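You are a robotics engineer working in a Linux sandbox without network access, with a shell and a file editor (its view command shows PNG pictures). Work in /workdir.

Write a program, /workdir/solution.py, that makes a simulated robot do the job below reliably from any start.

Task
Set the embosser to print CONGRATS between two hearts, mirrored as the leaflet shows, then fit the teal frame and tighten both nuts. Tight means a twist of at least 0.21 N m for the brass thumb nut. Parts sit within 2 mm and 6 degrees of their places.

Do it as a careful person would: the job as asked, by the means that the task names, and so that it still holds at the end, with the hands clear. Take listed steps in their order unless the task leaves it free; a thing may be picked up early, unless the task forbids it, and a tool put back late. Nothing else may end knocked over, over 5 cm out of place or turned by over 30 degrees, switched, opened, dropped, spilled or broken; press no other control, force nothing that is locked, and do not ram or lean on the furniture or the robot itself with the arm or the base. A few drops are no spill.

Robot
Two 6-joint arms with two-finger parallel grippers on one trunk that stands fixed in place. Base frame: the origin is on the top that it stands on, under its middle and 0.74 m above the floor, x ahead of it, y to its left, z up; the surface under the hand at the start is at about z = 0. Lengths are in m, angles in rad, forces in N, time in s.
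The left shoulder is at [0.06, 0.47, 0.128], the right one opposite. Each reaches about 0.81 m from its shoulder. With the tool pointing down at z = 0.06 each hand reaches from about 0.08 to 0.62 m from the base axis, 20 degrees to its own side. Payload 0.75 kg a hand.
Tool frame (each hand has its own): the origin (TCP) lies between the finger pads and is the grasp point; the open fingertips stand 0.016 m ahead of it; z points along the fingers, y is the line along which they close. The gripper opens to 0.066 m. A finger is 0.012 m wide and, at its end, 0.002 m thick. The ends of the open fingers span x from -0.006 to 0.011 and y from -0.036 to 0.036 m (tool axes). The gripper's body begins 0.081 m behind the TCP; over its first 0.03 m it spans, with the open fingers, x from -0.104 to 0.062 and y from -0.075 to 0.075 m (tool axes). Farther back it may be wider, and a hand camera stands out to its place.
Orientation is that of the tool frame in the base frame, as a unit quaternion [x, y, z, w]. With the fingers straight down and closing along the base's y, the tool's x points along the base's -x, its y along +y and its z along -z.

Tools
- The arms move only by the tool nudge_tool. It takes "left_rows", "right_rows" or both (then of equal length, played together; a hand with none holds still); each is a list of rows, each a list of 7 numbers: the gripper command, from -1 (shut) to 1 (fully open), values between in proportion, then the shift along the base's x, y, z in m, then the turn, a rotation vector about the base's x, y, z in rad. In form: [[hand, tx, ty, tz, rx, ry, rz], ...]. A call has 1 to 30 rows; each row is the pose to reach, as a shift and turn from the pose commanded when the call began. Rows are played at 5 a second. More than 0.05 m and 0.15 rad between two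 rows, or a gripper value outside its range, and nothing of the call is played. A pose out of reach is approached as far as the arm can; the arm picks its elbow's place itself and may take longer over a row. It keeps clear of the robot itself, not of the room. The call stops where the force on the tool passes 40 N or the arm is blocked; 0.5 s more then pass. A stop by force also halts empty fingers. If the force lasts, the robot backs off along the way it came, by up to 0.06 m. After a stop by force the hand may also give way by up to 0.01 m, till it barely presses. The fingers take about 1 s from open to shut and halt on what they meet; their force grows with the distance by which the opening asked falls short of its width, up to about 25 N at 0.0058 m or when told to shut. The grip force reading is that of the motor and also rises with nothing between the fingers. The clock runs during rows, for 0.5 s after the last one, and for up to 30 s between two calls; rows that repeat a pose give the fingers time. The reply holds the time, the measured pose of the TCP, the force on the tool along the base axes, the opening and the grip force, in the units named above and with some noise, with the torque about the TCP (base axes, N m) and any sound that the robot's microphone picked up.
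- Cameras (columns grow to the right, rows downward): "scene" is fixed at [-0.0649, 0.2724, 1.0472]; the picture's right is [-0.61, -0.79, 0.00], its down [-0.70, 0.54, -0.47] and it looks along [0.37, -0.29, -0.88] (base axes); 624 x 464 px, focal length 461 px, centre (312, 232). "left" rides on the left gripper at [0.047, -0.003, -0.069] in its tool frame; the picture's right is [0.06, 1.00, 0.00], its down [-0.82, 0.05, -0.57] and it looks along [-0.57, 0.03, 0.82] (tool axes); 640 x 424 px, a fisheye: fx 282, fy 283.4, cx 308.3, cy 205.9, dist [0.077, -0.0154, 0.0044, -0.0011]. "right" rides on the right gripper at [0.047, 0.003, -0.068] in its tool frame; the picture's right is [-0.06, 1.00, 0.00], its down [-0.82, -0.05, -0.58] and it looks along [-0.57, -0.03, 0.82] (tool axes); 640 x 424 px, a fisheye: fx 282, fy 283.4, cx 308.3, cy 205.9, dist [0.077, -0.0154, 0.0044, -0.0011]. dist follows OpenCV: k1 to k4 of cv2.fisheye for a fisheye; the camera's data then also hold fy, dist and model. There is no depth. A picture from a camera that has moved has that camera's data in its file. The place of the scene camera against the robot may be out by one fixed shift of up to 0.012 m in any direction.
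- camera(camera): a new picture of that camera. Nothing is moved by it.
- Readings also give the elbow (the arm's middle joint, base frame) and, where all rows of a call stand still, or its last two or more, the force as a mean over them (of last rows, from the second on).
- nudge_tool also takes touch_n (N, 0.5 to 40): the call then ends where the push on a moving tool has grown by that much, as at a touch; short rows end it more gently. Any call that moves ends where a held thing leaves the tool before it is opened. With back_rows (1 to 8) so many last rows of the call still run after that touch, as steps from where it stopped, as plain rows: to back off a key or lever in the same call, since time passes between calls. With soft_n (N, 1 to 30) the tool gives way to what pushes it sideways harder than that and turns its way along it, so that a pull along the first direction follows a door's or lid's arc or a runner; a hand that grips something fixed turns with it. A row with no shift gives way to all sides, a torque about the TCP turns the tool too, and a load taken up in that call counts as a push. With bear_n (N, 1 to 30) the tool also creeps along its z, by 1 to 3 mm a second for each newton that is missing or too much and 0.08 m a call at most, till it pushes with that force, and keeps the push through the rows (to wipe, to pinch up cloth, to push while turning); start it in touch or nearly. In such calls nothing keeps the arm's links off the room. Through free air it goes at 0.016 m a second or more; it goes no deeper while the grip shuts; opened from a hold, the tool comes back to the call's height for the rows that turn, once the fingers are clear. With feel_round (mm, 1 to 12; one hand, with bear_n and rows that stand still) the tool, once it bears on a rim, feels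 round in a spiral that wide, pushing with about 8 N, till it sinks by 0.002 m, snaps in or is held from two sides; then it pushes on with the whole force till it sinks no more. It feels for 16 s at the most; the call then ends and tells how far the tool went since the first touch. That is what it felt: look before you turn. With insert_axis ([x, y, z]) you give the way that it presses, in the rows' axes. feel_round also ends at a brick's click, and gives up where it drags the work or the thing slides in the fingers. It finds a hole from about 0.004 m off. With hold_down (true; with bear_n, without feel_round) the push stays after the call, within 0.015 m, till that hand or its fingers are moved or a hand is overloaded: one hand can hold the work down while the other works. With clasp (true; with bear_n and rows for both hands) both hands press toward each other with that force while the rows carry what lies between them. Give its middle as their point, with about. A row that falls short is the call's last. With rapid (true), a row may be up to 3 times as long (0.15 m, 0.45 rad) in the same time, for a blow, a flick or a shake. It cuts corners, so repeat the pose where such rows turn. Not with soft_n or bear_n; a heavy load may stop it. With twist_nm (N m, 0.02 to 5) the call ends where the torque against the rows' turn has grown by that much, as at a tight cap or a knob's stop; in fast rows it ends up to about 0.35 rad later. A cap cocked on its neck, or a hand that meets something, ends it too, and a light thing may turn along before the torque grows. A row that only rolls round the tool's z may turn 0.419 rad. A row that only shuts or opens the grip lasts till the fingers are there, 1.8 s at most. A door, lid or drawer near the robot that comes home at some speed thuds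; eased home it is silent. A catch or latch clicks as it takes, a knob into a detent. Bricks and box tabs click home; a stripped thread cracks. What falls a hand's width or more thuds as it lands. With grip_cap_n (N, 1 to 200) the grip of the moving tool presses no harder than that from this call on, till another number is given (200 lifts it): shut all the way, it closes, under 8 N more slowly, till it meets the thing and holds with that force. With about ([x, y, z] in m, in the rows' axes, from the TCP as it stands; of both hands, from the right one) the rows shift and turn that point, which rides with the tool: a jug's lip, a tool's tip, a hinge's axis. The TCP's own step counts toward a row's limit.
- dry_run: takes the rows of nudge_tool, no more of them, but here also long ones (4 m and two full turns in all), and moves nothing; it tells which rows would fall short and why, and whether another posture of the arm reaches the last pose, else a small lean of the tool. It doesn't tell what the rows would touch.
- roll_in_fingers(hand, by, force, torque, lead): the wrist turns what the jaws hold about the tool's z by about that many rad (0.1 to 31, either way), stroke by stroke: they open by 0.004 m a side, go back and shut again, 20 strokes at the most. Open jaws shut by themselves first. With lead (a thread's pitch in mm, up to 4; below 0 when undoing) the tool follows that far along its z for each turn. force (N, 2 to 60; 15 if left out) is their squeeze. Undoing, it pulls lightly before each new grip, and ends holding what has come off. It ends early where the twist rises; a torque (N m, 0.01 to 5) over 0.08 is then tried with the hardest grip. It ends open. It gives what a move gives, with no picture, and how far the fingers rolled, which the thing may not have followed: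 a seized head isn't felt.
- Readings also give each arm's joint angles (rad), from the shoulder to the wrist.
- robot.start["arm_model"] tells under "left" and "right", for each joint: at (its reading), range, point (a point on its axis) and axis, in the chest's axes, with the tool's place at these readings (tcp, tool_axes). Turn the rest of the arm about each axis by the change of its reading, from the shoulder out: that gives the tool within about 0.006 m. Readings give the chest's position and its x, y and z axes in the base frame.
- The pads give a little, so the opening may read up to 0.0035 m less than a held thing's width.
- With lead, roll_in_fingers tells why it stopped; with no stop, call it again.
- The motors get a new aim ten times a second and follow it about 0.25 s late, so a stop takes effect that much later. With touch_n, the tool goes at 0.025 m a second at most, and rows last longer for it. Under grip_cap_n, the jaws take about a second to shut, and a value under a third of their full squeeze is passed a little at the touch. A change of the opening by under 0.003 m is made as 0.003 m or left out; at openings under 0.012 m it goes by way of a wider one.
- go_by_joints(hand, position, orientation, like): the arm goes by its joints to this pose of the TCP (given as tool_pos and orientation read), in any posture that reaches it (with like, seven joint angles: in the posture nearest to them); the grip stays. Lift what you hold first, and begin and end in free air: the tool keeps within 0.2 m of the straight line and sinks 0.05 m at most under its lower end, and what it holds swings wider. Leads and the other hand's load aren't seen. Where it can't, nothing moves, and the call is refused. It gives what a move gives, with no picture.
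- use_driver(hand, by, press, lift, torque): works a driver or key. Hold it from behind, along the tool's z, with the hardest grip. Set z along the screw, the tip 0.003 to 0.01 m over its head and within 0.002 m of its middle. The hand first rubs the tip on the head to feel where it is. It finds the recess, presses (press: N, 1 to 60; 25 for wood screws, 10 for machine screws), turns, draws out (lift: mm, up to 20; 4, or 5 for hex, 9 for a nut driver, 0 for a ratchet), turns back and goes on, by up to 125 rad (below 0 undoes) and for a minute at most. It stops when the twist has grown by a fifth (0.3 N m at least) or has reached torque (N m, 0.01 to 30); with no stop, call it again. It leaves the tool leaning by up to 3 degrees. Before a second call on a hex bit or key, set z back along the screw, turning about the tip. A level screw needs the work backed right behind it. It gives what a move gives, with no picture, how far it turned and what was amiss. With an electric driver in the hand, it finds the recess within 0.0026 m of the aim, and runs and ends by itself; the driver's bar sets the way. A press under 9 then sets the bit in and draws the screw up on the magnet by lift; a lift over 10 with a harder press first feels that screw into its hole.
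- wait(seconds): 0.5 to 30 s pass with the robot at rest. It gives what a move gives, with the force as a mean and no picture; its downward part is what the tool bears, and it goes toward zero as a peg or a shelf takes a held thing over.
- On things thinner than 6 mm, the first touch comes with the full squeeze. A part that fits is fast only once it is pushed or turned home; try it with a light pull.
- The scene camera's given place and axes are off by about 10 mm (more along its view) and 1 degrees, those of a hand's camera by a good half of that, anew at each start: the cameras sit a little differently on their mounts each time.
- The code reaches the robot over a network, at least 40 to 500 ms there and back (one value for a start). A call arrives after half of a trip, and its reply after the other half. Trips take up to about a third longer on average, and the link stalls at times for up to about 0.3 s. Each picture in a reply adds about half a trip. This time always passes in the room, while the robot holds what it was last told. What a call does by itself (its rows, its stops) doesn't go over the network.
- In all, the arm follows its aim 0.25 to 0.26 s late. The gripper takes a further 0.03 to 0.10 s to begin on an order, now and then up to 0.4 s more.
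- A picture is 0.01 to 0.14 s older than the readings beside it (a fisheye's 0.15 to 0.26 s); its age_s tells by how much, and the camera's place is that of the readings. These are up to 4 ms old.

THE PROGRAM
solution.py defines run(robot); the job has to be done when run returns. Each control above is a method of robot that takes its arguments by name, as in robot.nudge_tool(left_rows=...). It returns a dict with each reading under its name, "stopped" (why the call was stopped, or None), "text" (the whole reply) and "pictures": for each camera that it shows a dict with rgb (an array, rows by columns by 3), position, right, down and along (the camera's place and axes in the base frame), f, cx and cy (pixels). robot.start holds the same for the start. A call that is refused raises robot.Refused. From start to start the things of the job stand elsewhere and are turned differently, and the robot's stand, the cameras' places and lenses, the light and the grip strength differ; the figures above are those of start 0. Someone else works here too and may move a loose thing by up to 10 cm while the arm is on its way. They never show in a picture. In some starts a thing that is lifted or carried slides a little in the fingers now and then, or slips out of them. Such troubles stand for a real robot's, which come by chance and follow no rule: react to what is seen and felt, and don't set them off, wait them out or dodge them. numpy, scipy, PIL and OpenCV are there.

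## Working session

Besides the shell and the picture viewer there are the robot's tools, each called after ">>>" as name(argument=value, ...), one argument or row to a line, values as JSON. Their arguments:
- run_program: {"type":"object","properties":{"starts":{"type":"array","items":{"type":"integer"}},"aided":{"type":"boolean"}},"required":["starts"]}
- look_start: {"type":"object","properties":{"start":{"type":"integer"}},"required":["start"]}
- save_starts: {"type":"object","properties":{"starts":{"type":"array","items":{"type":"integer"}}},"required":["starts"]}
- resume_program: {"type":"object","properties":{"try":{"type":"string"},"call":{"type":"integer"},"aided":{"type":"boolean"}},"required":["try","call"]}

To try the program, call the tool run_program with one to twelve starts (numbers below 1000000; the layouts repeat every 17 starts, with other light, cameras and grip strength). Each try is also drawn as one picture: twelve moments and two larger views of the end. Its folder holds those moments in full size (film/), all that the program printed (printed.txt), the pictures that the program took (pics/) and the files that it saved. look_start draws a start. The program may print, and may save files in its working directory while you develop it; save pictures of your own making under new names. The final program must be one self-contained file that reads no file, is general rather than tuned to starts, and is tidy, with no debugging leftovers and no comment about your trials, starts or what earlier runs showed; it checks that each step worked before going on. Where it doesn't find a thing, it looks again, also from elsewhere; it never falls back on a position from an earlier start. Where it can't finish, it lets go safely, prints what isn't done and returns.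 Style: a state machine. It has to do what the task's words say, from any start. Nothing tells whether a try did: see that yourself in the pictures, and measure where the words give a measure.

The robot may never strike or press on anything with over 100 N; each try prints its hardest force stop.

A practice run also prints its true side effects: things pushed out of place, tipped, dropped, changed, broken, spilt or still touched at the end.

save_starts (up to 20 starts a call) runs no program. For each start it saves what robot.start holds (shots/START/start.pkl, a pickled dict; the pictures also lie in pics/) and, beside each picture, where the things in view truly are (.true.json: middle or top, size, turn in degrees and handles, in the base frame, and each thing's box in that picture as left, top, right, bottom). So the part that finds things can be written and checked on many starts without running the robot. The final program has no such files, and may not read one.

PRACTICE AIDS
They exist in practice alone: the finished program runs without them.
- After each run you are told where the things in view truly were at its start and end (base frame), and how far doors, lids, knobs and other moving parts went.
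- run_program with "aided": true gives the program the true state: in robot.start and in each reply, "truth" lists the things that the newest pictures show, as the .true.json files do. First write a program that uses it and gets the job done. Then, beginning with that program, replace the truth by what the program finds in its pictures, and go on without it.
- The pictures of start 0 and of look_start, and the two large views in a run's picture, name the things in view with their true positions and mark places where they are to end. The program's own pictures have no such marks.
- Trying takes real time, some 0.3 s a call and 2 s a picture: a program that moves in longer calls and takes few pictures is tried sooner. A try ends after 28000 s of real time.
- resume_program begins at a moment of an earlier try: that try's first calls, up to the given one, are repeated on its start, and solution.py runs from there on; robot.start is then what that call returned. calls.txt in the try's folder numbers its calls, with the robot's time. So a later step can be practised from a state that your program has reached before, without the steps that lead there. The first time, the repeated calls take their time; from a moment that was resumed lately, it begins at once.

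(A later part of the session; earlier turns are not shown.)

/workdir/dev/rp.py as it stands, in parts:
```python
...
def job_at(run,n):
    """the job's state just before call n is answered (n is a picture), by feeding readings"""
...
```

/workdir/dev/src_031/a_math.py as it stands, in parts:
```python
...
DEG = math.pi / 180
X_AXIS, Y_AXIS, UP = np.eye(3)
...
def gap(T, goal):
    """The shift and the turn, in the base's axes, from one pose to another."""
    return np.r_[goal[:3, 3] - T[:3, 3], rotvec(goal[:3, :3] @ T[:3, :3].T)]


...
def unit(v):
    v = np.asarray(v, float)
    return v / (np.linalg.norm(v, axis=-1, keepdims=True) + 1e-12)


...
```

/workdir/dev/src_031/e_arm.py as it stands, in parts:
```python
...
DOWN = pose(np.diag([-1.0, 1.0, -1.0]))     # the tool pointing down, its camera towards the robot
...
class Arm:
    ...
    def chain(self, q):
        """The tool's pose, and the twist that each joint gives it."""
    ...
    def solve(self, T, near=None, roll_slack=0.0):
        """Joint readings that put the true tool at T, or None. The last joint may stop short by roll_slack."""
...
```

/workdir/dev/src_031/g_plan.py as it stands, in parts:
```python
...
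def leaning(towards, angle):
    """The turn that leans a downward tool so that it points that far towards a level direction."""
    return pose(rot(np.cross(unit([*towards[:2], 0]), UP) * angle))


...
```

```bash
cd /workdir; cat src/c_parts.py src/d_belief.py
```

```text
# ---------------------------------------------------------------- the shapes of the parts

WORD = "♥CONGRATS♥"                     # mirrored: it runs from the robot's right to its left
RAIL_TOP, POCKET_FLOOR, POCKET_PITCH = 20 * MM, 13.6 * MM, 20.97 * MM
STUD_X, STUD_TOP = 143 * MM, 42 * MM
FRAME_HEIGHT, NUT_HEIGHT = 10 * MM, 18 * MM
NUT_REST = 6 * MM                       # how high over the frame a nut rests before it is turned
LETTER_FOOT, LETTER_TOP = 23.9 * MM, 26 * MM
PAGE_LEAN = 34 * DEG
BODY, ACROSS = 1, 2                     # tags of outline points


def mm(*values):
    return np.array(values, float) * MM


TILE_BOXES = [(mm(-8.8, -9.5, 0), mm(8.8, 9.5, 23.1)), (mm(-8.8, -13.7, 0), mm(8.8, 13.7, 5.6))]


def pocket(index):
    return shift((4.5 - index) * POCKET_PITCH, 0, POCKET_FLOOR)


def rail_outline():
    rail = Outline([(mm(-162, -28, 0), mm(162, 28, 13))] + [(mm(x - 3, -3, 20), mm(x + 3, 3, 41)) for x in (-143, 143)])
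    for s in (-1, 1):
        rail.line(mm(-161.6, s * 27.5, 20), mm(161.6, s * 27.5, 20), 5 * MM, -s * Y_AXIS)
        rail.line(mm(s * 161.6, -27.5, 20), mm(s * 161.6, 27.5, 20), 5 * MM, -s * X_AXIS, tag=ACROSS)
        for index in range(len(WORD)):
            x = pocket(index)[0, 3] / MM
            rail.line(mm(x - 9.8, s * 14.45, 20), mm(x + 9.8, s * 14.45, 20), 5 * MM, s * Y_AXIS, -s * Y_AXIS)
            rail.line(mm(x + s * 9.8, -14.45, 20), mm(x + s * 9.8, 14.45, 20), 5 * MM, s * X_AXIS,
                      0.15 * UP - s * X_AXIS, tag=ACROSS)
        rail.circle((s * STUD_X, 0, STUD_TOP), 2.15 * MM, 8, 0)
    return rail


def frame_outline(bore=3.3 * MM):
    frame = Outline([(mm(-160, -22, 1.5), mm(160, -10.6, 10)), (mm(-160, 10.6, 1.5), mm(160, 22, 10)),
                     (mm(-160, -22, 1.5), mm(-106, 22, 10)), (mm(106, -22, 1.5), mm(160, 22, 10))])
    for s in (-1, 1):
        for a, b, out, pitch, tag in (((-160, s * 21.9), (160, s * 21.9), s * Y_AXIS, 7, BODY),
                                      ((s * 160, -21.9), (s * 160, 21.9), s * X_AXIS, 4, ACROSS),
                                      ((-106, s * 10.55), (106, s * 10.55), -s * Y_AXIS, 7, BODY),
                                      ((s * 106, -10.55), (s * 106, 10.55), -s * X_AXIS, 4, ACROSS)):
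            frame.line(mm(*a, 10), mm(*b, 10), pitch * MM, -out, -out, "teal", tag)
            frame.line(mm(*a, 10), mm(*b, 10), pitch * MM, -out, out - 0.1 * UP, "light", tag)
            if out @ mm(*a, 0) > 0:
                frame.line(mm(*a, 0.3), mm(*b, 0.3), pitch * MM, -out, out - 0.1 * UP, "teal", tag)
        frame.circle((s * STUD_X, 0, FRAME_HEIGHT), bore, 10, 1)
    return frame


def nut_outline():
    nut = Outline([(mm(-9.5, -9.5, 7.5), mm(9.5, 9.5, 17.5))])
    angles = np.arange(48) * 7.5 * DEG
    out = np.stack([np.cos(angles), np.sin(angles), 0 * angles], 1)
    along = np.cross(UP, out)
    nut.add(13.85 * MM * out + 17.7 * MM * UP, along, -out, 0.15 * UP - out, "brass", BODY)
    nut.add(13.3 * MM * out + NUT_HEIGHT * UP, along, 0, out - 0.15 * UP)
    nut.add(13.9 * MM * out + 7.1 * MM * UP, along, -out, out - 0.1 * UP, "brass", BODY)
    nut.circle(17.7 * MM * UP, 3.6 * MM, 10, 0)
    return nut


class Fallen:
    """A kind of part as it shows from any side: its outline, and poses about its middle that cover all ways to lie."""

    def __init__(self, is_nut):
        if is_nut:
            self.outline, middle = Outline(), 11 * MM
            self.outline.boxes = [(flat(0, 0, turn), mm(-r, -r, low), mm(r, r, high)) for turn in (0, 0.52, 1.05)
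                                  for r, low, high in ((9.6, 7.3, 17.6), (5.2, 0.2, 7.3))]
            for z, radius, count in ((17.7, 13.8, 36), (7.1, 13.9, 36), (0, 7.3, 20), (17.8, 3.6, 10), (0.1, 3.4, 10)):
                self.outline.circle(z * MM * UP, radius * MM, count, 0)
        else:
            self.outline, middle = Outline(TILE_BOXES), 11 * MM
            for lo, hi in TILE_BOXES:
                lo = np.r_[lo[:2], 0 if hi[2] < 10 * MM else TILE_BOXES[1][1][2]]
                for a, b in itertools.combinations(itertools.product(*zip(lo, hi)), 2):
                    if np.count_nonzero(np.subtract(a, b)) == 1:
                        self.outline.line(a, b, 3 * MM)
        self.poses = []
        for tilt in np.arange(0, 181, 22.5) * DEG:
            for heading in np.linspace(0, 2 * math.pi, max(round(14 * math.sin(tilt)), 1), endpoint=False):
                for spin in np.arange(1 if is_nut else 6) * 30 * DEG:
                    self.poses.append(flat(0, 0, heading) @ pose(rot(Y_AXIS * tilt)) @ flat(0, 0, spin, -middle))


def leaflet_outline():
    page = pose(rot(X_AXIS * (math.pi / 2 - PAGE_LEAN)))
    sheet = Outline([(mm(-210, 0, -2), mm(210, 320, 0))])
    sheet.line(mm(-210, 2, 0), mm(210, 2, 0), 8 * MM, Y_AXIS)
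    for s in (-1, 1):
        sheet.line(mm(s * 210, 2, 0), mm(s * 210, 200, 0), 8 * MM, -s * X_AXIS)
    return Outline().joined(sheet, page)


def finger_outline(opening):
    edges = (((-0.5, 0.1, 14), (-21, 5.8, -42.4), -X_AXIS, 2.5), ((1.5, 0, 15.7), (10, 0, 15.8), UP, 1.4),
             ((8.5, 5.5, -29.3), (10.7, 6.7, -40.8), -X_AXIS, 2), ((11.7, 6.8, -43.5), (18.2, 7.4, -50.3), -X_AXIS, 1.6),
             ((19.1, 7.7, -55.6), (12.1, 7.2, -55.9), UP, 1.4), ((9.5, 1.8, 16.6), (18.6, 21.8, -28.9), X_AXIS, 2.1))
    fingers = Outline()
    for s in (-1, 1):
        for a, b, rising, pitch in edges:
            a, b = [(mm(*end) + opening / 2 * Y_AXIS) * (1, s, 1) for end in (a, b)]
            fingers.line(a, b, pitch * MM, rising, trim=0)
    return fingers


def finger_hulls(opening):
    """Corner points of convex pieces that cover the fingers, in the tool frame."""
    pieces = (((-0.5, 0, 16), (10, 2, 16), (19, 22, -29), (-21, 6, -42)),
              ((19, 22, -29), (28, 35, -50), (28, 8, -50), (21, 6, -37), (-21, 6, -42), (-23, 7, -58), (25, 9, -65)))
    return [(mm(*piece) + opening / 2 * Y_AXIS) * (1, s, 1) for piece in pieces for s in (-1, 1)]


def arc(x, y, a, b, first, last):
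    angles = np.linspace(first, last, 40) * DEG
    return list(zip(x + a * np.cos(angles), y + b * np.sin(angles)))


def bowl(width, bottom):
    return [(-4, -6), (-4, 6)] + arc(0.8, (6 + bottom) / 2, width, (6 - bottom) / 2, 90, -90) + [(-4, bottom)]


HEART = arc(3.55, 2.77, 3.55, 3.55, -46, 172) + arc(-3.55, 2.77, 3.55, 3.55, 8, 226) + [(0, -5.7)]
STROKES = {                             # middle lines in mm, as the letters print
    "♥": [],
    "A": [[(-5, -6), (0, 5.9), (5, -6)], [(-3.5, -2.6), (3.5, -2.6)]],
    "C": [arc(0.4, 0, 5.2, 6, 45, 315)],
    "E": [[(4, 6), (-4, 6), (-4, -6), (4, -6)], [(-4, 0), (3, 0)]],
    "G": [arc(0, 0, 4.9, 5.9, 52, 348) + [(0.8, -1.25)]],
    "N": [[(-4.5, -6), (-4.5, 6), (4.5, -6), (4.5, 6)]],
    "O": [arc(0, 0, 5, 6, 0, 360)],
    "P": [bowl(3.4, -0.8)],
    "R": [bowl(3.2, -0.4), [(0, -0.4), (4.5, -6)]],
    "S": [arc(0, 3, 4.2, 3, 30, 270) + arc(0, -3, 4.2, 3, 90, -150)],
    "T": [[(-4.9, 6), (4.9, 6)], [(0, 6), (0, -5.9)]],
}
SAME_UPSIDE_DOWN = "NOS"


class Glyph:
    """The raised, mirrored letter of a tile: as a drawing, and as an outline together with the tile's body."""

    SIZE, CELL = 240, 0.1 * MM
    PATCH = np.stack([*np.meshgrid(*[np.linspace(-9.3, 9.3, 32) * MM] * 2), np.zeros((32, 32))], -1)

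    def __init__(self, letter):
        self.letter = letter
        ink = np.zeros((self.SIZE, self.SIZE), np.uint8)

        def cells(points):
            return np.round((mm(*points) * (-1, 1) / self.CELL + self.SIZE / 2) * 16).astype(np.int32)

        cv2.polylines(ink, [cells(stroke) for stroke in STROKES[letter]], False, 1, 22, shift=4)
        if letter == "♥":
            cv2.fillPoly(ink, [cells(HEART)], 1, shift=4)
        self.ink = ink.astype(np.float32)
        self.soft = cv2.GaussianBlur(self.ink, (0, 0), 8)
        self.middle = np.r_[(np.argwhere(ink).mean(0)[::-1] - self.SIZE / 2) * self.CELL, 0]
        self.outline = self._body()
        rise = np.gradient(cv2.GaussianBlur(self.ink, (0, 0), 3))
        for contour in cv2.findContours(ink, cv2.RETR_LIST, cv2.CHAIN_APPROX_NONE)[0]:
            for z, every, facing in ((LETTER_TOP, 11, (1, 1, 0.15)), (LETTER_FOOT, 26, (-1, -1, 0))):
                u, v = contour[::every, 0].T
                inward = unit(np.stack([rise[1][v, u], rise[0][v, u], 0.0 * u], 1))
                points = np.stack([u - self.SIZE / 2, v - self.SIZE / 2, 0 * u], 1) * self.CELL + z * UP
                self.outline.add(points, np.cross(UP, inward), inward, (inward + UP) * facing, "red")

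    @staticmethod
    def _body():
        body = Outline(TILE_BOXES)
        (x, y, top), (_, foot, rim) = TILE_BOXES[0][1], TILE_BOXES[1][1]
        for s in (-1, 1):
            edges = [((-x, s * y, top), (x, s * y, top)), ((s * x, -y, top), (s * x, y, top)),
                     ((-x, s * foot, rim), (x, s * foot, rim)), ((-x, s * foot, 0), (x, s * foot, 0)),
                     ((s * x, -foot, 0), (s * x, foot, 0))]
            edges += [((s * x, t * y, rim), (s * x, t * y, top)) for t in (-1, 1)]
            for a, b in edges:
                body.line(a, b, 2.2 * MM, tag=BODY)
        return body

    def drawn(self, points):
        cells = (points[..., :2] / self.CELL + self.SIZE / 2).astype(np.float32)
        return cv2.remap(self.soft, cells[..., 0], cells[..., 1], cv2.INTER_LINEAR)

    def likeness(self, photo, T):
        """Correlation between the picture and this letter on a tile with the pose T in the camera."""
        points = self.PATCH + LETTER_TOP * UP
        ray = points - inv(T)[:3, 3]
        ray /= np.maximum(-ray[..., 2:], 1e-3)
        drawing = np.max([self.drawn(points + ray * depth) for depth in mm(0, 1.1, 2.2)], 0)
        return float(standard(drawing) @ standard(photo.sample("red", photo.lens.project(apply(T, points)))))


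def standard(patch):
    return unit(patch.ravel() - patch.mean())


# ---------------------------------------------------------------- what is known of every pose

class Belief:
    """A Kalman filter over the arms' joint errors, the cameras' mounts and the poses of the things."""

    def __init__(self):
        self.cov = np.zeros((0, 0))
        self.members = []

    def enrol(self, member, cov):
        member.slot = slice(len(self.cov), len(self.cov) + len(cov))
        self.cov = np.pad(self.cov, (0, len(cov)))
        self.cov[member.slot, member.slot] = cov
        self.members.append(member)

    def fade(self, slot, keep, cov):
        """Keeps a share of what is known of some states, and adds doubt to them."""
        self.cov[slot] *= keep
        self.cov[:, slot] *= keep
        self.cov[slot, slot] += cov

    def expect(self, thing, camera):
        """The thing's pose in the camera, and how it depends on the states."""
        T = thing.pose()
        return inv(camera.pose()) @ T, adjoint(inv(T)) @ (thing.sensitivity() - camera.sensitivity())

    def absorb(self, thing, camera, fit, blur=1.0):
        trust = min(1.0, 50 / max(fit.count, 1))
        info, pull = trust * fit.info, trust * fit.pull
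        back = adjoint(inv(fit.T))
        noise = blur ** 2 * back @ spread(*mm(0.08, 0.08, 0.08), 0.0007, 0.0007, 0.0007) @ back.T
        applied = np.zeros(len(self.cov))
        for _ in range(3):
            T, H = self.expect(thing, camera)
            cross = self.cov @ H.T
            gain = cross @ np.linalg.inv(np.eye(6) + info @ (noise + H @ cross))
            change = gain @ (pull + info @ (pose_to_step(inv(T) @ fit.T) + H @ applied))
            for member in self.members:
                member.correct((change - applied)[member.slot])
            applied = change
        self.cov -= gain @ info @ cross.T
        self.cov = (self.cov + self.cov.T) / 2


class Thing:
    """Something rigid, placed relative to its carrier: the table (None), another thing or an arm."""

    def __init__(self, belief, kind, outline, local, cov, carrier=None):
        self.belief, self.kind, self.outline = belief, kind, outline
        self.local, self.carrier = local, carrier
        self.quality = 0.0
        belief.enrol(self, cov)

    def pose(self):
        return self.local if self.carrier is None else self.carrier.pose() @ self.local

    def position(self):
        return self.pose()[:3, 3]

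    def boxes(self):
        return moved_boxes(self.outline.boxes, self.pose())

    def sensitivity(self):
        S = np.zeros((6, len(self.belief.cov))) if self.carrier is None else self.carrier.sensitivity()
        S[:, self.slot] = adjoint(self.pose())
        return S

    def correct(self, step):
        self.local = self.local @ step_to_pose(step)

    def put(self, T, cov, carrier=None):
        """Forgets where it was: it is now at about T in the base frame, and rides on the carrier."""
        self.local, self.carrier = (T if carrier is None else inv(carrier.pose()) @ T), carrier
        self.belief.fade(self.slot, 0, cov)

    def doubt(self, cov):
        self.belief.fade(self.slot, 1, cov)


def on_table(shift_sigma, turn_sigma):
    return spread(shift_sigma, shift_sigma, 0.1 * MM, 0.001, 0.001, turn_sigma)


def anyhow(shift_sigma, turn_sigma):
    return spread(*[shift_sigma] * 3, *[turn_sigma] * 3)
```

```bash
cd /workdir; cat src/b_edges.py; cat dev/rec.py; cat dev/ed.py
```

```text
# ---------------------------------------------------------------- pictures and outline fitting

class Lens:
    """The fisheye of a hand camera."""

    def __init__(self, picture):
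        self.f = np.array([picture["f"], picture.get("fy", picture["f"])], float)
        self.c = np.array([picture["cx"], picture["cy"]], float)
        self.k = np.array(picture["dist"], float)
        self.shape = picture["rgb"].shape[:2]
        v, u = np.mgrid[:self.shape[0], :self.shape[1]]
        self.grid = self.rays(np.stack([u, v], -1)).astype(np.float32)
        self.inside = self.grid[..., 2] > math.cos(60 * DEG)

    def _bend(self, t):
        t2 = t * t
        return 1 + t2 * (self.k[0] + t2 * (self.k[1] + t2 * (self.k[2] + t2 * self.k[3])))

    def project(self, X):
        r = np.hypot(X[..., 0], X[..., 1]) + 1e-12
        t = np.minimum(np.arctan2(r, X[..., 2]), 1.6)
        return X[..., :2] * (t * self._bend(t) / r)[..., None] * self.f + self.c

    def rays(self, uv):
        xy = (np.asarray(uv, float) - self.c) / self.f
        bent = np.linalg.norm(xy, axis=-1) + 1e-12
        t = bent
        for _ in range(10):
            t = bent / self._bend(t)
        return np.concatenate([xy * (np.sin(t) / bent)[..., None], np.cos(t)[..., None]], -1)


class Photo:
    """A white-balanced picture with one channel for each colour that matters."""

    def __init__(self, rgb, lens):
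        self.lens = lens
        img = cv2.GaussianBlur(rgb.astype(np.float32), (0, 0), 0.6)
        some = img[::4, ::4][lens.inside[::4, ::4]]
        top = some.max(1)
        grey = some[(top > 0.55 * np.percentile(top, 75)) & (top < 250)]
        chroma = np.log(grey[:, [0, 2]] + 1) - np.log(grey[:, 1:2] + 1)
        cast = np.median(chroma, 0)
        for radius in (0.15, 0.08, 0.05):
            near = np.linalg.norm(chroma - cast, axis=1) < radius
            if near.any():
                cast = np.median(chroma[near], 0)
        level = np.median(grey[:, 1])
        balanced = img / (np.exp([cast[0], 0, cast[1]]) * level).astype(np.float32)
        red, green, blue = np.log(balanced + 0.08).transpose(2, 0, 1)
        yellow, glare = (red + green) / 2 - blue, self._glare(img)
        self.channels = {"light": np.log(balanced.mean(2) + 0.25), "red": red - 1.3 * green + 0.3 * blue,
                         "teal": (green + blue) / 2 - red, "yellow": yellow,
                         "yellow or glare": np.maximum(yellow, 0.9 * glare - 0.1),
                         "brass": np.maximum(balanced @ np.float32([0.6, 0.4, -1]), 1.4 * glare - 1)}
        self.clear = lens.inside.copy()

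    @staticmethod
    def _glare(img):
        """Where polished brass may be too bright to show its colour: small patches that are burnt out."""
        bright = img[..., :2].min(2)
        around = cv2.resize(cv2.medianBlur(bright[::8, ::8].astype(np.uint8), 17), bright.shape[::-1])
        return np.clip((bright - 236) / 14, 0, 1) * (around < 232)

    def sample(self, channel, uv):
        uv = np.asarray(uv, np.float32)
        return cv2.remap(self.channels[channel], uv[..., 0], uv[..., 1], cv2.INTER_LINEAR,
                         borderMode=cv2.BORDER_REPLICATE)

    def shows(self, uv):
        h, w = self.clear.shape
        u, v = np.round(uv[..., 0]).astype(int), np.round(uv[..., 1]).astype(int)
        return (u > 1) & (u < w - 2) & (v > 1) & (v < h - 2) & self.clear[v.clip(0, h - 1), u.clip(0, w - 1)]


CHANNELS = ("light", "red", "teal", "brass")
BLEED = np.array([0, 0, 0, 0.6])        # pixels by which a bright ground eats into an edge of each channel


class Outline:
    """Sample points on the edges of a part, in its own frame.

    Each has its tangent, the way along which the channel rises (zero if either way may),
    and a face that must look at the camera. Boxes (low and high corner) hide what lies behind them.
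    """

    def __init__(self, boxes=()):
        self.rows = np.zeros((0, 14))
        self.boxes = [(np.eye(4), np.array(lo, float), np.array(hi, float)) for lo, hi in boxes]

    def add(self, points, tangents, rising=(0, 0, 0), face=(0, 0, 0), channel="light", tag=0):
        rows = np.zeros((len(points), 14))
        rows[:, 0:3], rows[:, 3:6], rows[:, 6:9], rows[:, 9:12] = points, unit(tangents), rising, unit(face)
        rows[:, 12], rows[:, 13] = CHANNELS.index(channel), tag
        self.rows = np.vstack([self.rows, rows])

    def line(self, a, b, pitch, *args, trim=1.2 * MM, **kwargs):
        a, b = np.array(a, float), np.array(b, float)
        length = np.linalg.norm(b - a)
        count = max(1, round((length - 2 * trim) / pitch))
        along = (trim + (np.arange(count) + 0.5) / count * (length - 2 * trim)) / length
        self.add(a + along[:, None] * (b - a), b - a, *args, **kwargs)

    def circle(self, centre, radius, count, outward, **kwargs):
        angles = np.arange(count) * 2 * math.pi / count
        out = np.stack([np.cos(angles), np.sin(angles), 0 * angles], 1)
        self.add(np.array(centre) + radius * out, np.cross(UP, out), outward * out, **kwargs)

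    def joined(self, other, T=np.eye(4)):
        both = Outline()
        rows = other.rows.copy()
        rows[:, :12] = (rows[:, :12].reshape(-1, 4, 3) @ T[:3, :3].T).reshape(-1, 12)
        rows[:, :3] += T[:3, 3]
        both.rows = np.vstack([self.rows, rows])
        both.boxes = self.boxes + moved_boxes(other.boxes, T)
        return both


def moved_boxes(boxes, T):
    return [(T @ B, lo, hi) for B, lo, hi in boxes]


def hidden(points, eye, boxes, grow=0.0):
    """Which points lie behind one of the boxes, seen from the eye."""
    out = np.zeros(len(points), bool)
    for B, lo, hi in boxes:
        back = inv(B)
        start = apply(back, points)
        way = apply(back, eye) - start
        way[np.abs(way) < 1e-9] = 1e-9
        a, b = (lo - grow - start) / way, (hi + grow - start) / way
        enter, leave = np.minimum(a, b).max(1), np.maximum(a, b).min(1)
        out |= (enter < leave) & (leave > 0) & (enter < 1)
    return out


class Fit:
    """Result of an outline fit: the pose in the camera, how firmly and which way the edges pull, and what matched."""

    def __init__(self, T, info, pull, rows, error):
        self.T, self.info, self.pull, self.rows, self.error = T, info, pull, rows, error
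        self.count = int(np.sum(error < 1.0))
        self.share = self.count / max(len(error), 1)

    def share_of(self, tag, if_none=0.0):
        error = self.error[self.rows[:, 13] == tag]
        return float(np.mean(error < 1.0)) if len(error) > 3 else if_none

    def turned(self, angle):
        """The same fit, for a part that looks alike when it is turned by this angle."""
        turn = flat(0, 0, angle)
        A = adjoint(turn)
        return Fit(self.T @ turn, A.T @ self.info @ A, A.T @ self.pull, self.rows, self.error)


def edge_candidates(photo, outline, T, reach, blockers, far):
    """For each visible outline point: the edges along its normal, and how a small step moves it there."""
    rows, eye = outline.rows, inv(T)[:3, 3]
    to_eye = eye - rows[:, :3]
    uv = photo.lens.project(apply(T, rows[:, :3]))
    keep = photo.shows(uv) & (np.sum(unit(to_eye) * rows[:, 9:12], 1) >= np.where(rows[:, 9:12].any(1), 0.06, -1))
    keep &= np.linalg.norm(to_eye, axis=1) < far
    keep[keep] = ~hidden(rows[keep, :3], eye, outline.boxes, -0.15 * MM)
    keep[keep] = ~hidden(rows[keep, :3], eye, blockers, 1.2 * MM)
    rows, uv = rows[keep], uv[keep]
    if len(rows) < 6:
        return None
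    points = rows[:, :3]
    flow = np.stack([(photo.lens.project(apply(T, points + 1e-5 * axis)) - uv) / 1e-5 for axis in np.eye(3)], -1)
    tangent = unit(np.einsum("nij,nj->ni", flow, rows[:, 3:6]))
    normal = tangent[:, ::-1] * [-1, 1]
    across = np.einsum("ni,nij->nj", normal, flow)
    sign = np.sign(np.sum(across * rows[:, 6:9], 1))
    s = np.arange(-reach - 1.5, reach + 1.6, 0.5)
    slope = np.zeros((len(rows), len(s) - 4))
    for index in np.unique(rows[:, 12]):
        mine = rows[:, 12] == index
        line = uv[mine, None] + normal[mine, None] * s[:, None]
        profile = sum(photo.sample(CHANNELS[int(index)], line + side * tangent[mine, None]) for side in (-1.2, 0, 1.2))
        slope[mine] = (profile[:, 4:] + profile[:, 3:-1] - profile[:, 1:-3] - profile[:, :-4]) / 9
    slope = np.where(sign[:, None] == 0, np.abs(slope), slope * sign[:, None])
    before, here, after = slope[:, :-2], slope[:, 1:-1], slope[:, 2:]
    peaks = np.where((here > before) & (here >= after) & (here > 0.008), here, 0)
    place = s[3:-3] + 0.25 * (before - after) / np.minimum(before - 2 * here + after, -1e-9)
    place -= (sign * BLEED[rows[:, 12].astype(int)])[:, None]
    best = np.argsort(-peaks, 1)[:, :4]
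    peaks, place = np.take_along_axis(peaks, best, 1), np.take_along_axis(place, best, 1)
    weight = peaks / (peaks + 0.02) * np.sqrt(peaks / (peaks[:, :1] + 1e-9))
    return rows, np.hstack([across, np.cross(points, across)]), np.where(peaks > 0, place, 1e3), weight


def fit_outline(photo, outline, T, cov, blockers=(), far=0.6, starts=60):
    """Finds a part near the pose T (in the camera), which is uncertain by cov (in the part's axes)."""
    prior = np.linalg.inv(cov)
    rng = np.random.default_rng(0)
    total = np.zeros(6)
    found = edge_candidates(photo, outline, T, 1, blockers, far)
    if found is None:
        return None
    wide = float(np.clip(2.5 * np.sqrt(np.percentile(np.einsum("ni,ij,nj->n", found[1], cov, found[1]), 80)), 3, 40))
    for reach, tries, widths in ((wide, starts, np.geomspace(max(wide / 4, 1.5), 1.0, 9)),
                                 (max(3.0, wide / 4), 1, (1.5, 1.0, 1.0, 0.7)), (2.5, 1, (0.7, 0.6, 0.5, 0.5))):
        found = edge_candidates(photo, outline, T @ step_to_pose(total), round(reach), blockers, far)
        if found is None:
            return None
        rows, J, place, weight = found
        outer = (J[:, :, None] * J[:, None, :]).reshape(len(J), 36)
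        steps = rng.standard_normal((tries, 6)) @ np.linalg.cholesky(cov).T
        steps[0] = 0
        for width in widths:
            miss = place - (steps @ J.T)[..., None]
            pull = weight / (1 + (miss / width) ** 2) ** 2
            trust = pull / (pull.sum(2, keepdims=True) + 0.1) / (2 * width ** 2)
            info = (trust.sum(2) @ outer).reshape(-1, 6, 6)
            force = (trust * miss).sum(2) @ J - (steps + total) @ prior
            steps = steps + np.linalg.solve(info + prior, force[..., None])[..., 0]
        miss = place - (steps @ J.T)[..., None]
        score = (weight / (1 + miss ** 2)).max(2).sum(1)
        best = int(np.argmax(score - 0.5 * np.einsum("mi,ij,mj->m", steps + total, prior, steps + total)))
        total = pose_to_step(step_to_pose(total) @ step_to_pose(steps[best]))
    return Fit(T @ step_to_pose(total), info[best], prior @ total, rows, np.abs(miss[best]).min(1))


# ---- development harness
import pickle, time, traceback, sys, os, io
np.set_printoptions(precision=1, suppress=True, linewidth=200)
class Recorder:
    def __init__(s, robot):
        s._r = robot; s.start = robot.start; s.Refused = robot.Refused; s.file = open("log.pkl", "wb"); s.note("start", {}, robot.start); s.t0 = time.time(); s.clock = 0; s.n = 0; s.now = robot.start.get("truth", [])
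    def __getattr__(s, name):
        f = getattr(s._r, name)
        def call(**k):
            r = f(**k); s.clock = r.get("clock", s.clock); s.n += 1; s.last = r
            c = dict(r); c["pictures"] = {n: {**p, "rgb": cv2.imencode(".png", p["rgb"])[1]} for n, p in r.get("pictures", {}).items()}
            s.note(name, k, c)
            if time.time() - s.t0 > LIMIT * 60: raise TimeoutError("dev time limit")
            if r.get("truth"): s.now = r["truth"]
            return r
        return call
    def note(s, *e): pickle.dump(e, s.file); s.file.flush()
    def save(s): s.file.close()
class _P(pickle.Pickler):
    def persistent_id(s, o):
        if isinstance(o, Recorder): return ("robot",)
        if isinstance(o, enum.Enum): return ("state", o.name)
        if isinstance(o, type) and globals().get(o.__name__) is o: return ("class", o.__name__)
        if id(o) in s.shared: return ("shared", s.shared[id(o)])
class _U(pickle.Unpickler):
    def persistent_load(s, p):
        return s.robot if p[0] == "robot" else State[p[1]] if p[0] == "state" else s.shared[p[1]] if p[0] == "shared" else globals()[p[1]]
def _shared(job): return [job.scene.glyphs, job.scene.templates, job.right.lens, job.left.lens] + [g.outline for g in job.scene.glyphs.values()]
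def _dump(o, name, shared=()):
    p = _P(open(name, "wb")); p.shared = {id(x): i for i, x in enumerate(shared)}; p.dump(o)
def _load(name, robot, shared=()):
    u = _U(open(name, "rb")); u.robot = robot; u.shared = shared; return u.load()
def load_job(folder, n, robot): return _load(f"{folder}/ck/{n:04d}.pkl", robot, _load(f"{folder}/ck/shared.pkl", robot))
LOG = None
def say(*a): print(*a, file=LOG, flush=True)
def instrument(robot):
    obs = Scene.observe
    def observe(s, arm):
        v = obs(s, arm)
        _dump(JOB, f"ck/p{robot.n:04d}.pkl", _shared(JOB)) if os.environ.get("CKPICS") else None
        say(f"   pic {robot.n}", arm.side, " ".join(f"{t.kind}:{f.count}/{len(f.error)}" + ("" if t in v.seen else "!") for t, f in v.attempts.items() if f), "parts", "".join(p.kind[0] if p not in v.seen else "[" + p.kind[0] + "]" for p in s.loose()),
            *(["held", pose_to_step(inv(JOB.grip.hold @ JOB.part.local) ) * 1e3] if JOB.holding() else []))
        return v
    Scene.observe = observe
    tj = Arm.turn_joints
    def turn_joints(s, step, joints):
        q = s.q; tj(s, step, joints)
        say(f"   turn {robot.n}", (step * 1e3)[joints], "got", (s.q - q) * 1e3, *(["at", pose_to_step(inv(JOB.place(0)) @ JOB.part.pose()) * 1e3] if JOB.holding() else []))
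    Arm.turn_joints = turn_joints
    sk = Job.stroke
    def stroke(s, turn, pace, squeeze, twist):
        at = (inv(s.arm.pose()) @ s.part.pose())[:3, 3] * 1e3; r = sk(s, turn, pace, squeeze, twist)
        t = [x for x in robot.now if "nut" in x["name"] and np.linalg.norm(np.array(x["centre"][:2]) - s.part.position()[:2]) < .04] + [x for x in robot.now if "rail" in x["name"]]
        say(f"   stroke {robot.n}", turn, twist, r, at, "h %.2f" % (s.height() * 1e3), *(["yaw", (t[0]["yaw"] - t[1]["yaw"]) % 360, t[0]["centre"][2], t[1]["centre"][:2], t[1]["yaw"]] if len(t) == 2 else []))
        return r
    Job.stroke = stroke
    for st in State:
        name = st.name.lower()
        if not hasattr(Job, name): continue
        def wrapped(s, f=getattr(Job, name), name=name):
            _dump(s, f"ck/{robot.n:04d}.pkl", _shared(s)) if not os.path.exists(f"ck/{robot.n:04d}.pkl") else None
            t = time.process_time(); say(f"{robot.n} t={robot.clock:.0f} {name}", s.step.name if s.step else "", s.arm.side)
            try: r = f(s)
            except Interrupted as e: say("   STOP", str(e)[:100]); raise
            if name == "choose" and r is State.APPROACH: say("   grip", s.grip.arm.side, s.part.position() * 1e3, "direct", s.grip.direct, "cost %.1f" % s.grip.cost, "open", s.grip.opening, "q", [round(float(x), 2) for x in s.grip.q], "cpu %.1f" % (time.process_time() - t))
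            if name == "grasp": say("   opening", s.arm.opening)
            if name == "verify": say("   done", bool(s.step.part), pose_to_step(inv(s.place(0)) @ s.part.pose()) * 1e3)
            return r
        setattr(Job, name, wrapped)
def run(robot):
    global JOB, LOG
    robot = Recorder(robot); os.makedirs("ck", exist_ok=True); LOG = open("trace.txt", "w")
    try:
        if RESUME: JOB = load_job(*RESUME, robot); robot.n = RESUME[1]
        else: JOB = Job(robot)
        _dump(_shared(JOB), "ck/shared.pkl"); instrument(robot)
        (globals().get("experiment") or Job.run)(JOB)
        print("errors", [a.error[:6] / DEG for a in JOB.scene.arms], "clock", robot.clock)
    except Exception: traceback.print_exc(file=sys.stdout)
    finally: robot.save()
RESUME = None; LIMIT = 75; cv2.setNumThreads(1)
def sub(f,a,b,n=1):
    s=open(f).read(); assert s.count(a)>=1,(f,a); assert n!=1 or s.count(a)==1,(f,a,s.count(a)); open(f,'w').write(s.replace(a,b))
def between(f,a,z,b):
    s=open(f).read(); assert s.count(a)==1,(f,a,s.count(a)); i=s.index(a); j=s.index(z,i); open(f,'w').write(s[:i]+b+s[j:])
A,B,C,D,E_,F,G,H,I=['/workdir/src/'+x for x in 'a_math.py b_edges.py c_parts.py d_belief.py e_arm.py f_scene.py g_plan.py h_steps.py i_job.py'.split()]
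```

```bash
cd /workdir; cat dev/build.sh; cat > dev/x12.py <<'EOF'
def experiment(job):
    arm, robot = job.right, job.robot
    base = arm.chain(arm.aim)[0]
    print(arm.limits)
    first = True
    for q3 in (0.0, 0.5):
      for pitch in (0.0, 0.4, 0.8, 1.2, 1.5, 1.8):
        for roll in (0.0, 1.57, 3.0):
            if q3 and roll: continue
            out = []
            elbows = np.linspace(2.2, 2.92, 25)
            sh = max(math.pi - 2.7 - pitch, -0.9) + 0.0
            rows = [[1.0, *gap(base, arm.chain(np.array([0.3, sh, e, q3, pitch + 0.02, roll]))[0]).tolist()] for e in elbows]
            T = arm.chain(np.array([0.3, sh, 2.7, q3, pitch, roll]))[0]
            try:
                r = robot.dry_run(right_rows=rows)
                print(q3, pitch, roll, "sh %.2f" % sh, T[:3, 3] * 1e3, r["text"][:260].replace("\n", " "))
            except robot.Refused as e: print("refused", e)
EOF
dev/build.sh dev/rec.py dev/x12.py
```

```text
#!/bin/bash
# usage: dev/build.sh [extra files appended]
cd /workdir; cat src/*.py "$@" > solution.py; python3 -m py_compile solution.py; rm -rf __pycache__; wc -l solution.py
2205 solution.py
```

>>> run_program(
  starts=[0],
  aided=true,
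)

```text
start 0: the program ran to its end; ended at 8 s after 24 calls; force stops 0; side effects: none; picture: runs/032_start0/film.png
truly, at the start (base frame, m): embosser rail middle [0.312, -0.127, 0.021], turned -89.0 degrees; heart tile middle [0.224, -0.059, 0.013], turned 88.0 degrees; letter c tile middle [0.252, 0.169, 0.013], turned -141.0 degrees; letter o tile middle [0.213, -0.189, 0.013], turned -85.0 degrees; letter n tile middle [0.226, 0.067, 0.013], turned 113.0 degrees; letter g tile middle [0.25, 0.225, 0.013], turned -159.0 degrees; letter r tile middle [0.17, -0.336, 0.013], turned -38.0 degrees; letter a tile middle [0.094, -0.205, 0.013], turned -20.0 degrees; letter t tile middle [0.166, -0.389, 0.013], turned -26.0 degrees; letter s tile middle [0.145, -0.136, 0.013], turned -135.0 degrees; heart tile middle [0.103, 0.011, 0.013], turned -133.0 degrees; clamp frame middle [0.4, -0.142, 0.005], turned -88.0 degrees; brass thumb nut middle [0.292, 0.106, 0.009], turned -1.0 degrees; brass thumb nut middle [0.277, -0.343, 0.009], turned -9.0 degrees; paper crimper leaflet middle [0.539, 0.475, 0.133], turned -90.0 degrees; hand wheel middle [0.403, 0.475, 0.014], turned 90.0 degrees
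truly, at the end (base frame, m): embosser rail middle [0.312, -0.127, 0.021], turned -89.0 degrees; heart tile middle [0.224, -0.059, 0.013], turned 88.0 degrees; letter c tile middle [0.252, 0.169, 0.013], turned -141.0 degrees; letter o tile middle [0.213, -0.189, 0.013], turned -85.0 degrees; letter n tile middle [0.226, 0.067, 0.013], turned 113.0 degrees; letter g tile middle [0.25, 0.225, 0.013], turned -159.0 degrees; letter r tile middle [0.17, -0.336, 0.013], turned -38.0 degrees; letter a tile middle [0.094, -0.205, 0.013], turned -20.0 degrees; letter t tile middle [0.166, -0.389, 0.013], turned -26.0 degrees; letter s tile middle [0.145, -0.136, 0.013], turned -135.0 degrees; heart tile middle [0.103, 0.011, 0.013], turned -133.0 degrees; clamp frame middle [0.4, -0.142, 0.005], turned -88.0 degrees; brass thumb nut middle [0.292, 0.106, 0.009], turned -1.0 degrees; brass thumb nut middle [0.277, -0.343, 0.009], turned -9.0 degrees; paper crimper leaflet middle [0.539, 0.475, 0.133], turned -90.0 degrees; hand wheel middle [0.403, 0.475, 0.014], turned 90.0 degrees
: row 17, 18, 19, 20, 21, 22, 23, 24, 25 (row 17: the arm would meet the robot's body; short by 0.012 m and 0.035 rad; no clear posture reaches the last pose from here)
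0.0 1.8 0.0 sh -0.90 [  65.7 -468.3  114.1] right hand would fall short: row 12, 13, 14, 15, 16, 17, 18, 19, 20, 21, 22, 23, 24, 25 (row 12: the arm would meet the robot's body; short by 0.004 m and 0.017 rad; no clear posture reaches the last pose from here)
0.0 1.8 1.57 sh -0.90 [  65.7 -468.3  114.1] right hand would fall short: row 11, 12, 13, 14, 15, 16, 17, 18, 19, 20, 21, 22, 23, 24, 25 (row 11: the arm would meet the robot's body; short by 0.01 m and 0.035 rad; no clear posture reaches the last pose from here)
0.0 1.8 3.0 sh -0.90 [  65.7 -468.3  114.1] right hand would fall short: row 13, 14, 15, 16, 17, 18, 19, 20, 21, 22, 23, 24, 25 (row 13: the arm would meet the robot's body; short by 0.009 m and 0.035 rad; no clear posture reaches the last pose from here)
0.5 0.0 0.0 sh 0.44 [ 234.1 -416.2 -125.8] right hand would fall short: row 23, 24, 25 (row 23: the arm would meet the robot's body; short by 0.007 m and 0.017 rad; no clear posture reaches the last pose from here; it does with the tool turned by [-0.14, 0.227, 0.017] rad about the base axes)
0.5 0.4 0.0 sh 0.04 [ 237.9 -376.   -46.9] right hand would fall short: row 21, 22, 23, 24, 25 (row 21: the arm would meet the robot's body; short by 0.015 m and 0.035 rad; no clear posture reaches the last pose from here)
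0.5 0.8 0.0 sh -0.36 [ 209.9 -351.7   33.9] right hand would fall short: row 19, 20, 21, 22, 23, 24, 25 (row 19: the arm would meet the robot's body; short by 0.005 m and 0.017 rad; no clear posture reaches the last pose from here)
0.5 1.2 0.0 sh -0.76 [ 153.  -347.8   99.8] right hand would fall short: row 18, 19, 20, 21, 22, 23, 24, 25 (row 18: the arm would meet the robot's body; short by 0.006 m and 0.017 rad; no clear posture reaches the last pose from here)
0.5 1.5 0.0 sh -0.90 [  97.1 -358.5  119.7] right hand would fall short: row 18, 19, 20, 21, 22, 23, 24, 25 (row 18: the arm would meet the robot's body; short by 0.004 m and 0.017 rad; no clear posture reaches the last pose from here)
0.5 1.8 0.0 sh -0.90 [  43.3 -377.6  137.3] right hand would fall short: row 15, 16, 17, 18, 19, 20, 21, 22, 23, 24, 25 (row 15: the arm would meet the robot's body; short by 0.003 m and 0.017 rad; no clear posture reaches the last pose from here)
errors [array([0., 0., 0., 0., 0., 0.]), array([0., 0., 0., 0., 0., 0.])] clock 0
```

```bash
cd /workdir; python3 - <<'EOF'
import re
for l in open('runs/032_start0/printed.txt'):
    m=re.match(r'(\S+) (\S+) (\S+) sh (\S+) (\[.*?\]) .*?\(row (\d+): (.{30})',l)
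    if m: e=2.2+0.03*(int(m[6])-1); print(m[1],m[2],m[3],m[4],m[5],'elbow %.2f'%e,'e+.3p %.2f'%(e+.3*float(m[2])),m[7])
    else: print(l[:150].rstrip())
EOF
```

```text
[[-3.1 -1.8  0.  -3.1 -1.8 -3.1]
 [ 3.1  1.2  3.1  3.1  2.2  3.1]]
0.0 0.0 0.0 0.44 [ 234.1 -416.2 -125.8] elbow 2.86 e+.3p 2.86 the arm would meet the robot's
0.0 0.0 1.57 0.44 [ 234.1 -416.2 -125.8] elbow 2.86 e+.3p 2.86 the arm would meet the robot's
0.0 0.0 3.0 0.44 [ 234.1 -416.2 -125.8] elbow 2.86 e+.3p 2.86 the arm would meet the robot's
0.0 0.4 0.0 0.04 [ 240.5 -414.2  -50.6] elbow 2.74 e+.3p 2.86 the arm would meet the robot's
0.0 0.4 1.57 0.04 [ 240.6 -414.2  -50.6] elbow 2.71 e+.3p 2.83 the arm would meet the robot's
0.0 0.4 3.0 0.04 [ 240.5 -414.2  -50.6] elbow 2.59 e+.3p 2.71 the arm would meet the robot's
0.0 0.8 0.0 -0.36 [ 218.5 -421.    21.3] elbow 2.77 e+.3p 3.01 the arm would meet the robot's
0.0 0.8 1.57 -0.36 [ 218.5 -421.    21.3] elbow 2.68 e+.3p 2.92 the arm would meet the robot's
0.0 0.8 3.0 -0.36 [ 218.5 -421.    21.3] elbow 2.74 e+.3p 2.98 the arm would meet the robot's
0.0 1.2 0.0 -0.76 [ 171.5 -435.5   78.5] elbow 2.68 e+.3p 3.04 the arm would meet the robot's
0.0 1.2 1.57 -0.76 [ 171.5 -435.6   78.5] elbow 2.62 e+.3p 2.98 the arm would meet the robot's
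0.0 1.2 3.0 -0.76 [ 171.5 -435.6   78.5] elbow 2.68 e+.3p 3.04 the arm would meet the robot's
0.0 1.5 0.0 -0.90 [ 120.  -451.4   96. ] elbow 2.65 e+.3p 3.10 the arm would meet the robot's
0.0 1.5 1.57 -0.90 [ 120.1 -451.5   96. ] elbow 2.59 e+.3p 3.04 the arm would meet the robot's
0.0 1.5 3.0 -0.90 [ 120.  -451.5   96. ] elbow 2.68 e+.3p 3.13 the arm would meet the robot's
0.0 1.8 0.0 -0.90 [  65.7 -468.3  114.1] elbow 2.53 e+.3p 3.07 the arm would meet the robot's
0.0 1.8 1.57 -0.90 [  65.7 -468.3  114.1] elbow 2.50 e+.3p 3.04 the arm would meet the robot's
0.0 1.8 3.0 -0.90 [  65.7 -468.3  114.1] elbow 2.56 e+.3p 3.10 the arm would meet the robot's
0.5 0.0 0.0 0.44 [ 234.1 -416.2 -125.8] elbow 2.86 e+.3p 2.86 the arm would meet the robot's
0.5 0.4 0.0 0.04 [ 237.9 -376.   -46.9] elbow 2.80 e+.3p 2.92 the arm would meet the robot's
0.5 0.8 0.0 -0.36 [ 209.9 -351.7   33.9] elbow 2.74 e+.3p 2.98 the arm would meet the robot's
0.5 1.2 0.0 -0.76 [ 153.  -347.8   99.8] elbow 2.71 e+.3p 3.07 the arm would meet the robot's
0.5 1.5 0.0 -0.90 [  97.1 -358.5  119.7] elbow 2.71 e+.3p 3.16 the arm would meet the robot's
0.5 1.8 0.0 -0.90 [  43.3 -377.6  137.3] elbow 2.62 e+.3p 3.16 the arm would meet the robot's
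errors [array([0., 0., 0., 0., 0., 0.]), array([0., 0., 0., 0., 0., 0.])] clock 0
```

```bash
cd /workdir; sed -n 1,60p dev/rp.py; cat > dev/t53.py <<'EOF'
import sys; sys.path.insert(0,'/workdir/dev')
from rp import *
job = job_at('031_start34', 0)
arm = job.right
for lean in (0,12,23,34):
  for r in (0.11,0.12,0.134,0.15,0.17):
    out=[]
    for z in (0.027,0.047,0.072,0.12,0.2):
        p = arm.shoulder*(1,1,0) + r*unit([1,0.75,0]) + z*UP
        T = leaning(arm.shoulder-p, lean*DEG) @ DOWN; T[:3,3]=p
        q = arm.solve(T)
        out.append('   none      ' if q is None else '%.2f/%.2f=%.2f'%(q[2],q[4],q[2]+.3*q[4]))
    print(lean,r,*out)
EOF
python3 dev/t53.py
```

```text
import re
exec(open('/workdir/dev/lib.py').read()); exec(open('/workdir/dev/rec.py').read())
def read_log(run):
    f=open(f'/workdir/runs/{run}/log.pkl','rb'); out=[]
    while True:
        try: e=pickle.load(f)
        except Exception: return out
        if isinstance(e,list): return e
        out.append(e)
class Done(BaseException): pass
class Replay(Recorder):
    class Refused(Exception): pass
    def __init__(s, run, n=0, stop=10**9):
        s.log=read_log(run); s.start=s.log[0][2]; s.stop=stop; s.clock=0; s.now=[]
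        m=re.findall(r'^RESUME *= *\(.*, *(\d+)\)',open(f'/workdir/runs/{run}/solution.py').read(),re.M); s.base=int(m[-1]) if m else 0; s.n=n
    def entry(s,n):
        name,k,r=s.log[n-s.base]; r=dict(r); r['pictures']={c:{**p,'rgb':cv2.imdecode(p['rgb'],1)} for c,p in r['pictures'].items()}; return name,k,r
    def __getattr__(s,name):
        def call(**k):
            s.n+=1
            if s.n>s.stop or s.n-s.base>=len(s.log): raise Done()
            nm,_,r=s.entry(s.n); assert nm==name,(s.n,nm,name); s.clock=r.get('clock',s.clock); s.now=r.get('truth',s.now); return r
        return call
def job_at(run,n):
    """the job's state just before call n is answered (n is a picture), by feeding readings"""
    cks=sorted(int(f[:4]) for f in os.listdir(f'/workdir/runs/{run}/ck') if f[0] in '01'); k=max(c for c in cks if c<n)
    R=REP.get(run) or REP.setdefault(run,Replay(run)); R.n=k; job=load_job(f'/workdir/runs/{run}',k,R)
    for i in range(k+1,n):
        nm,kw,r=R.entry(i); R.n=i
        if nm=='camera': R.n=i-1; job.scene.observe(job.right if kw['camera']=='right' else job.left)
        else:
            for a in job.scene.arms: a.read(r) if a.side+'_rows' in kw or kw.get('hand')==a.side else None
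    R.n=n-1
    return job,R,(job.right if R.entry(n)[1]['camera']=='right' else job.left)
REP={}
def show(run,n,sc=3,box=None,draw=True):
    job,R,arm=job_at(run,n); v=job.scene.observe(arm); im=big(R.entry(n)[2]['pictures'][arm.side]['rgb'],sc)
    if draw:
        for t,f in v.attempts.items(): drawfit(im,arm.lens,f,sc,{'rail':(255,128,0),'frame':(0,255,255)}.get(t.kind,(0,255,0)))
    if box: im=im[box[1]*sc:box[3]*sc,box[0]*sc:box[2]*sc].copy()
    return label(im,f'{run} {n}'),job,v
if __name__=='__main__':
    run=sys.argv[1]; sc=int(sys.argv[2]); box=eval(sys.argv[3]); cols=int(sys.argv[4])
    sheet([show(run,abs(int(n)),sc,box,int(n)>0)[0] for n in sys.argv[5:]],cols,'/workdir/dev/a.png')Traceback (most recent call last):
  File "/workdir/dev/t53.py", line 3, in <module>
    job = job_at('031_start34', 0)
  File "/workdir/dev/rp.py", line 26, in job_at
    cks=sorted(int(f[:4]) for f in os.listdir(f'/workdir/runs/{run}/ck') if f[0] in '01'); k=max(c for c in cks if c<n)
                                                                                             ~~~^^^^^^^^^^^^^^^^^^^^^^^
ValueError: max() iterable argument is empty
```

```bash
cd /workdir; cat dev/lib.py | head -30; sed -i "s/job = job_at('031_start34', 0)/job = load_job('runs\/031_start34', 214, Replay('031_start34'))/" dev/t53.py; python3 dev/t53.py
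```

```text
import glob,os,json,pickle,sys
exec(''.join(open(f).read() for f in sorted(glob.glob('/workdir/src/*.py'))))
np.set_printoptions(precision=3,suppress=True,linewidth=190)
_L={}
def lens_of(p):
    k=(p['f'],p['cx'],p['cy'])
    if k not in _L: _L[k]=Lens(p)
    return _L[k]
def camT(p): return pose(orthonormal([p['right'],p['down'],p['along']]),p['position'])
def toolT(r,h): return pose(Rotation.from_quat(r[h+'_orientation']).as_matrix(),r[h+'_tool_pos'])
def loadpic(f):
    d=json.load(open(f[:-4]+'.json')); d['rgb']=cv2.imread(f)[:,:,::-1].copy(); return d
def big(rgb,sc): return cv2.resize(np.ascontiguousarray(rgb[:,:,::-1]),None,fx=sc,fy=sc,interpolation=cv2.INTER_CUBIC)
def dots(im,uv,col,sc,r=1):
    for u in np.atleast_2d(uv):
        if np.all(np.abs(u)<5000): cv2.circle(im,tuple(np.round(((u+.5)*sc-.5)*16).astype(int).tolist()),r*16,col,-1,cv2.LINE_AA,4)
def drawfit(im,lens,fit,sc,col=(0,255,0)):
    if fit is None: return
    uv=lens.project(apply(fit.T,fit.rows[:,:3])); dots(im,uv[fit.error<1],col,sc,2); dots(im,uv[fit.error>=1],col,sc,3); dots(im,uv[fit.error>=1],(0,0,255),sc,2)
def sheet(ims,cols,name):
    ims=list(ims); H=max(i.shape[0] for i in ims); W=max(i.shape[1] for i in ims)
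    ims=[np.pad(i,((0,H-i.shape[0]),(0,W-i.shape[1]),(0,0))) for i in ims]
    while len(ims)%cols: ims.append(np.zeros_like(ims[0]))
    cv2.imwrite(name,np.vstack([np.hstack(ims[k:k+cols]) for k in range(0,len(ims),cols)]))
def label(im,t,y=15,col=(0,255,255)): cv2.putText(im,str(t),(4,y),0,.5,col,1,cv2.LINE_AA); return im
def nominal_mount(h):
    return pose(Rotation.from_euler('xyz',[-35.08,0,86.55 if h=='left' else 93.45],True).as_matrix(),[.0471,-.0026 if h=='left' else .0026,-.0684])
0 0.11 2.85/0.92=3.12 2.80/1.04=3.11 2.74/1.17=3.09 2.60/1.38=3.01 2.33/1.65=2.83
0 0.12 2.82/0.89=3.09 2.78/1.01=3.08 2.71/1.14=3.06 2.58/1.35=2.98 2.32/1.63=2.81
0 0.134 2.79/0.86=3.04 2.74/0.97=3.03 2.68/1.10=3.01 2.55/1.31=2.94 2.29/1.60=2.77
0 0.15 2.74/0.83=2.99 2.70/0.94=2.98 2.64/1.07=2.96 2.51/1.28=2.90 2.27/1.57=2.74
0 0.17 2.68/0.81=2.92 2.64/0.91=2.92 2.59/1.03=2.90 2.47/1.24=2.84 2.23/1.53=2.69
12 0.11 2.74/1.01=3.05 2.70/1.12=3.04 2.65/1.25=3.02 2.52/1.47=2.96 2.28/1.76=2.81
12 0.12 2.71/1.00=3.01 2.68/1.11=3.01 2.62/1.23=2.99 2.50/1.45=2.93 2.26/1.74=2.78
12 0.134 2.67/0.99=2.97 2.64/1.09=2.96 2.58/1.21=2.95 2.47/1.42=2.89 2.23/1.72=2.75
12 0.15 2.62/0.98=2.92 2.59/1.08=2.91 2.54/1.20=2.90 2.43/1.40=2.85 2.19/1.70=2.70
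12 0.17 2.56/0.98=2.85 2.53/1.07=2.85 2.48/1.18=2.83 2.37/1.38=2.79 2.15/1.67=2.65
23 0.11 2.65/1.12=2.98 2.62/1.22=2.98 2.57/1.34=2.97 2.46/1.55=2.93 2.24/1.85=2.79
23 0.12 2.62/1.11=2.95 2.59/1.21=2.95 2.54/1.33=2.94 2.44/1.54=2.90 2.22/1.84=2.77
23 0.134 2.57/1.11=2.91 2.54/1.21=2.91 2.50/1.32=2.90 2.40/1.53=2.86 2.18/1.83=2.73
23 0.15 2.52/1.12=2.85 2.49/1.21=2.85 2.45/1.32=2.84 2.35/1.52=2.81 2.14/1.81=2.68
23 0.17 2.45/1.13=2.79 2.42/1.21=2.79 2.38/1.32=2.78 2.29/1.51=2.74 2.08/1.80=2.62
34 0.11 2.56/1.22=2.93 2.54/1.32=2.93 2.50/1.43=2.93 2.41/1.64=2.90 2.21/1.94=2.79
34 0.12 2.53/1.23=2.89 2.50/1.32=2.90 2.47/1.43=2.90 2.38/1.63=2.87 2.18/1.94=2.76
34 0.134 2.48/1.24=2.85 2.46/1.33=2.85 2.42/1.43=2.85 2.34/1.63=2.83 2.14/1.93=2.72
34 0.15 2.42/1.26=2.80 2.40/1.34=2.80 2.37/1.44=2.80 2.29/1.63=2.77 2.10/1.92=2.67
34 0.17 2.35/1.28=2.73 2.33/1.35=2.73 2.30/1.45=2.73 2.22/1.63=2.71 2.03/1.91=2.61
```

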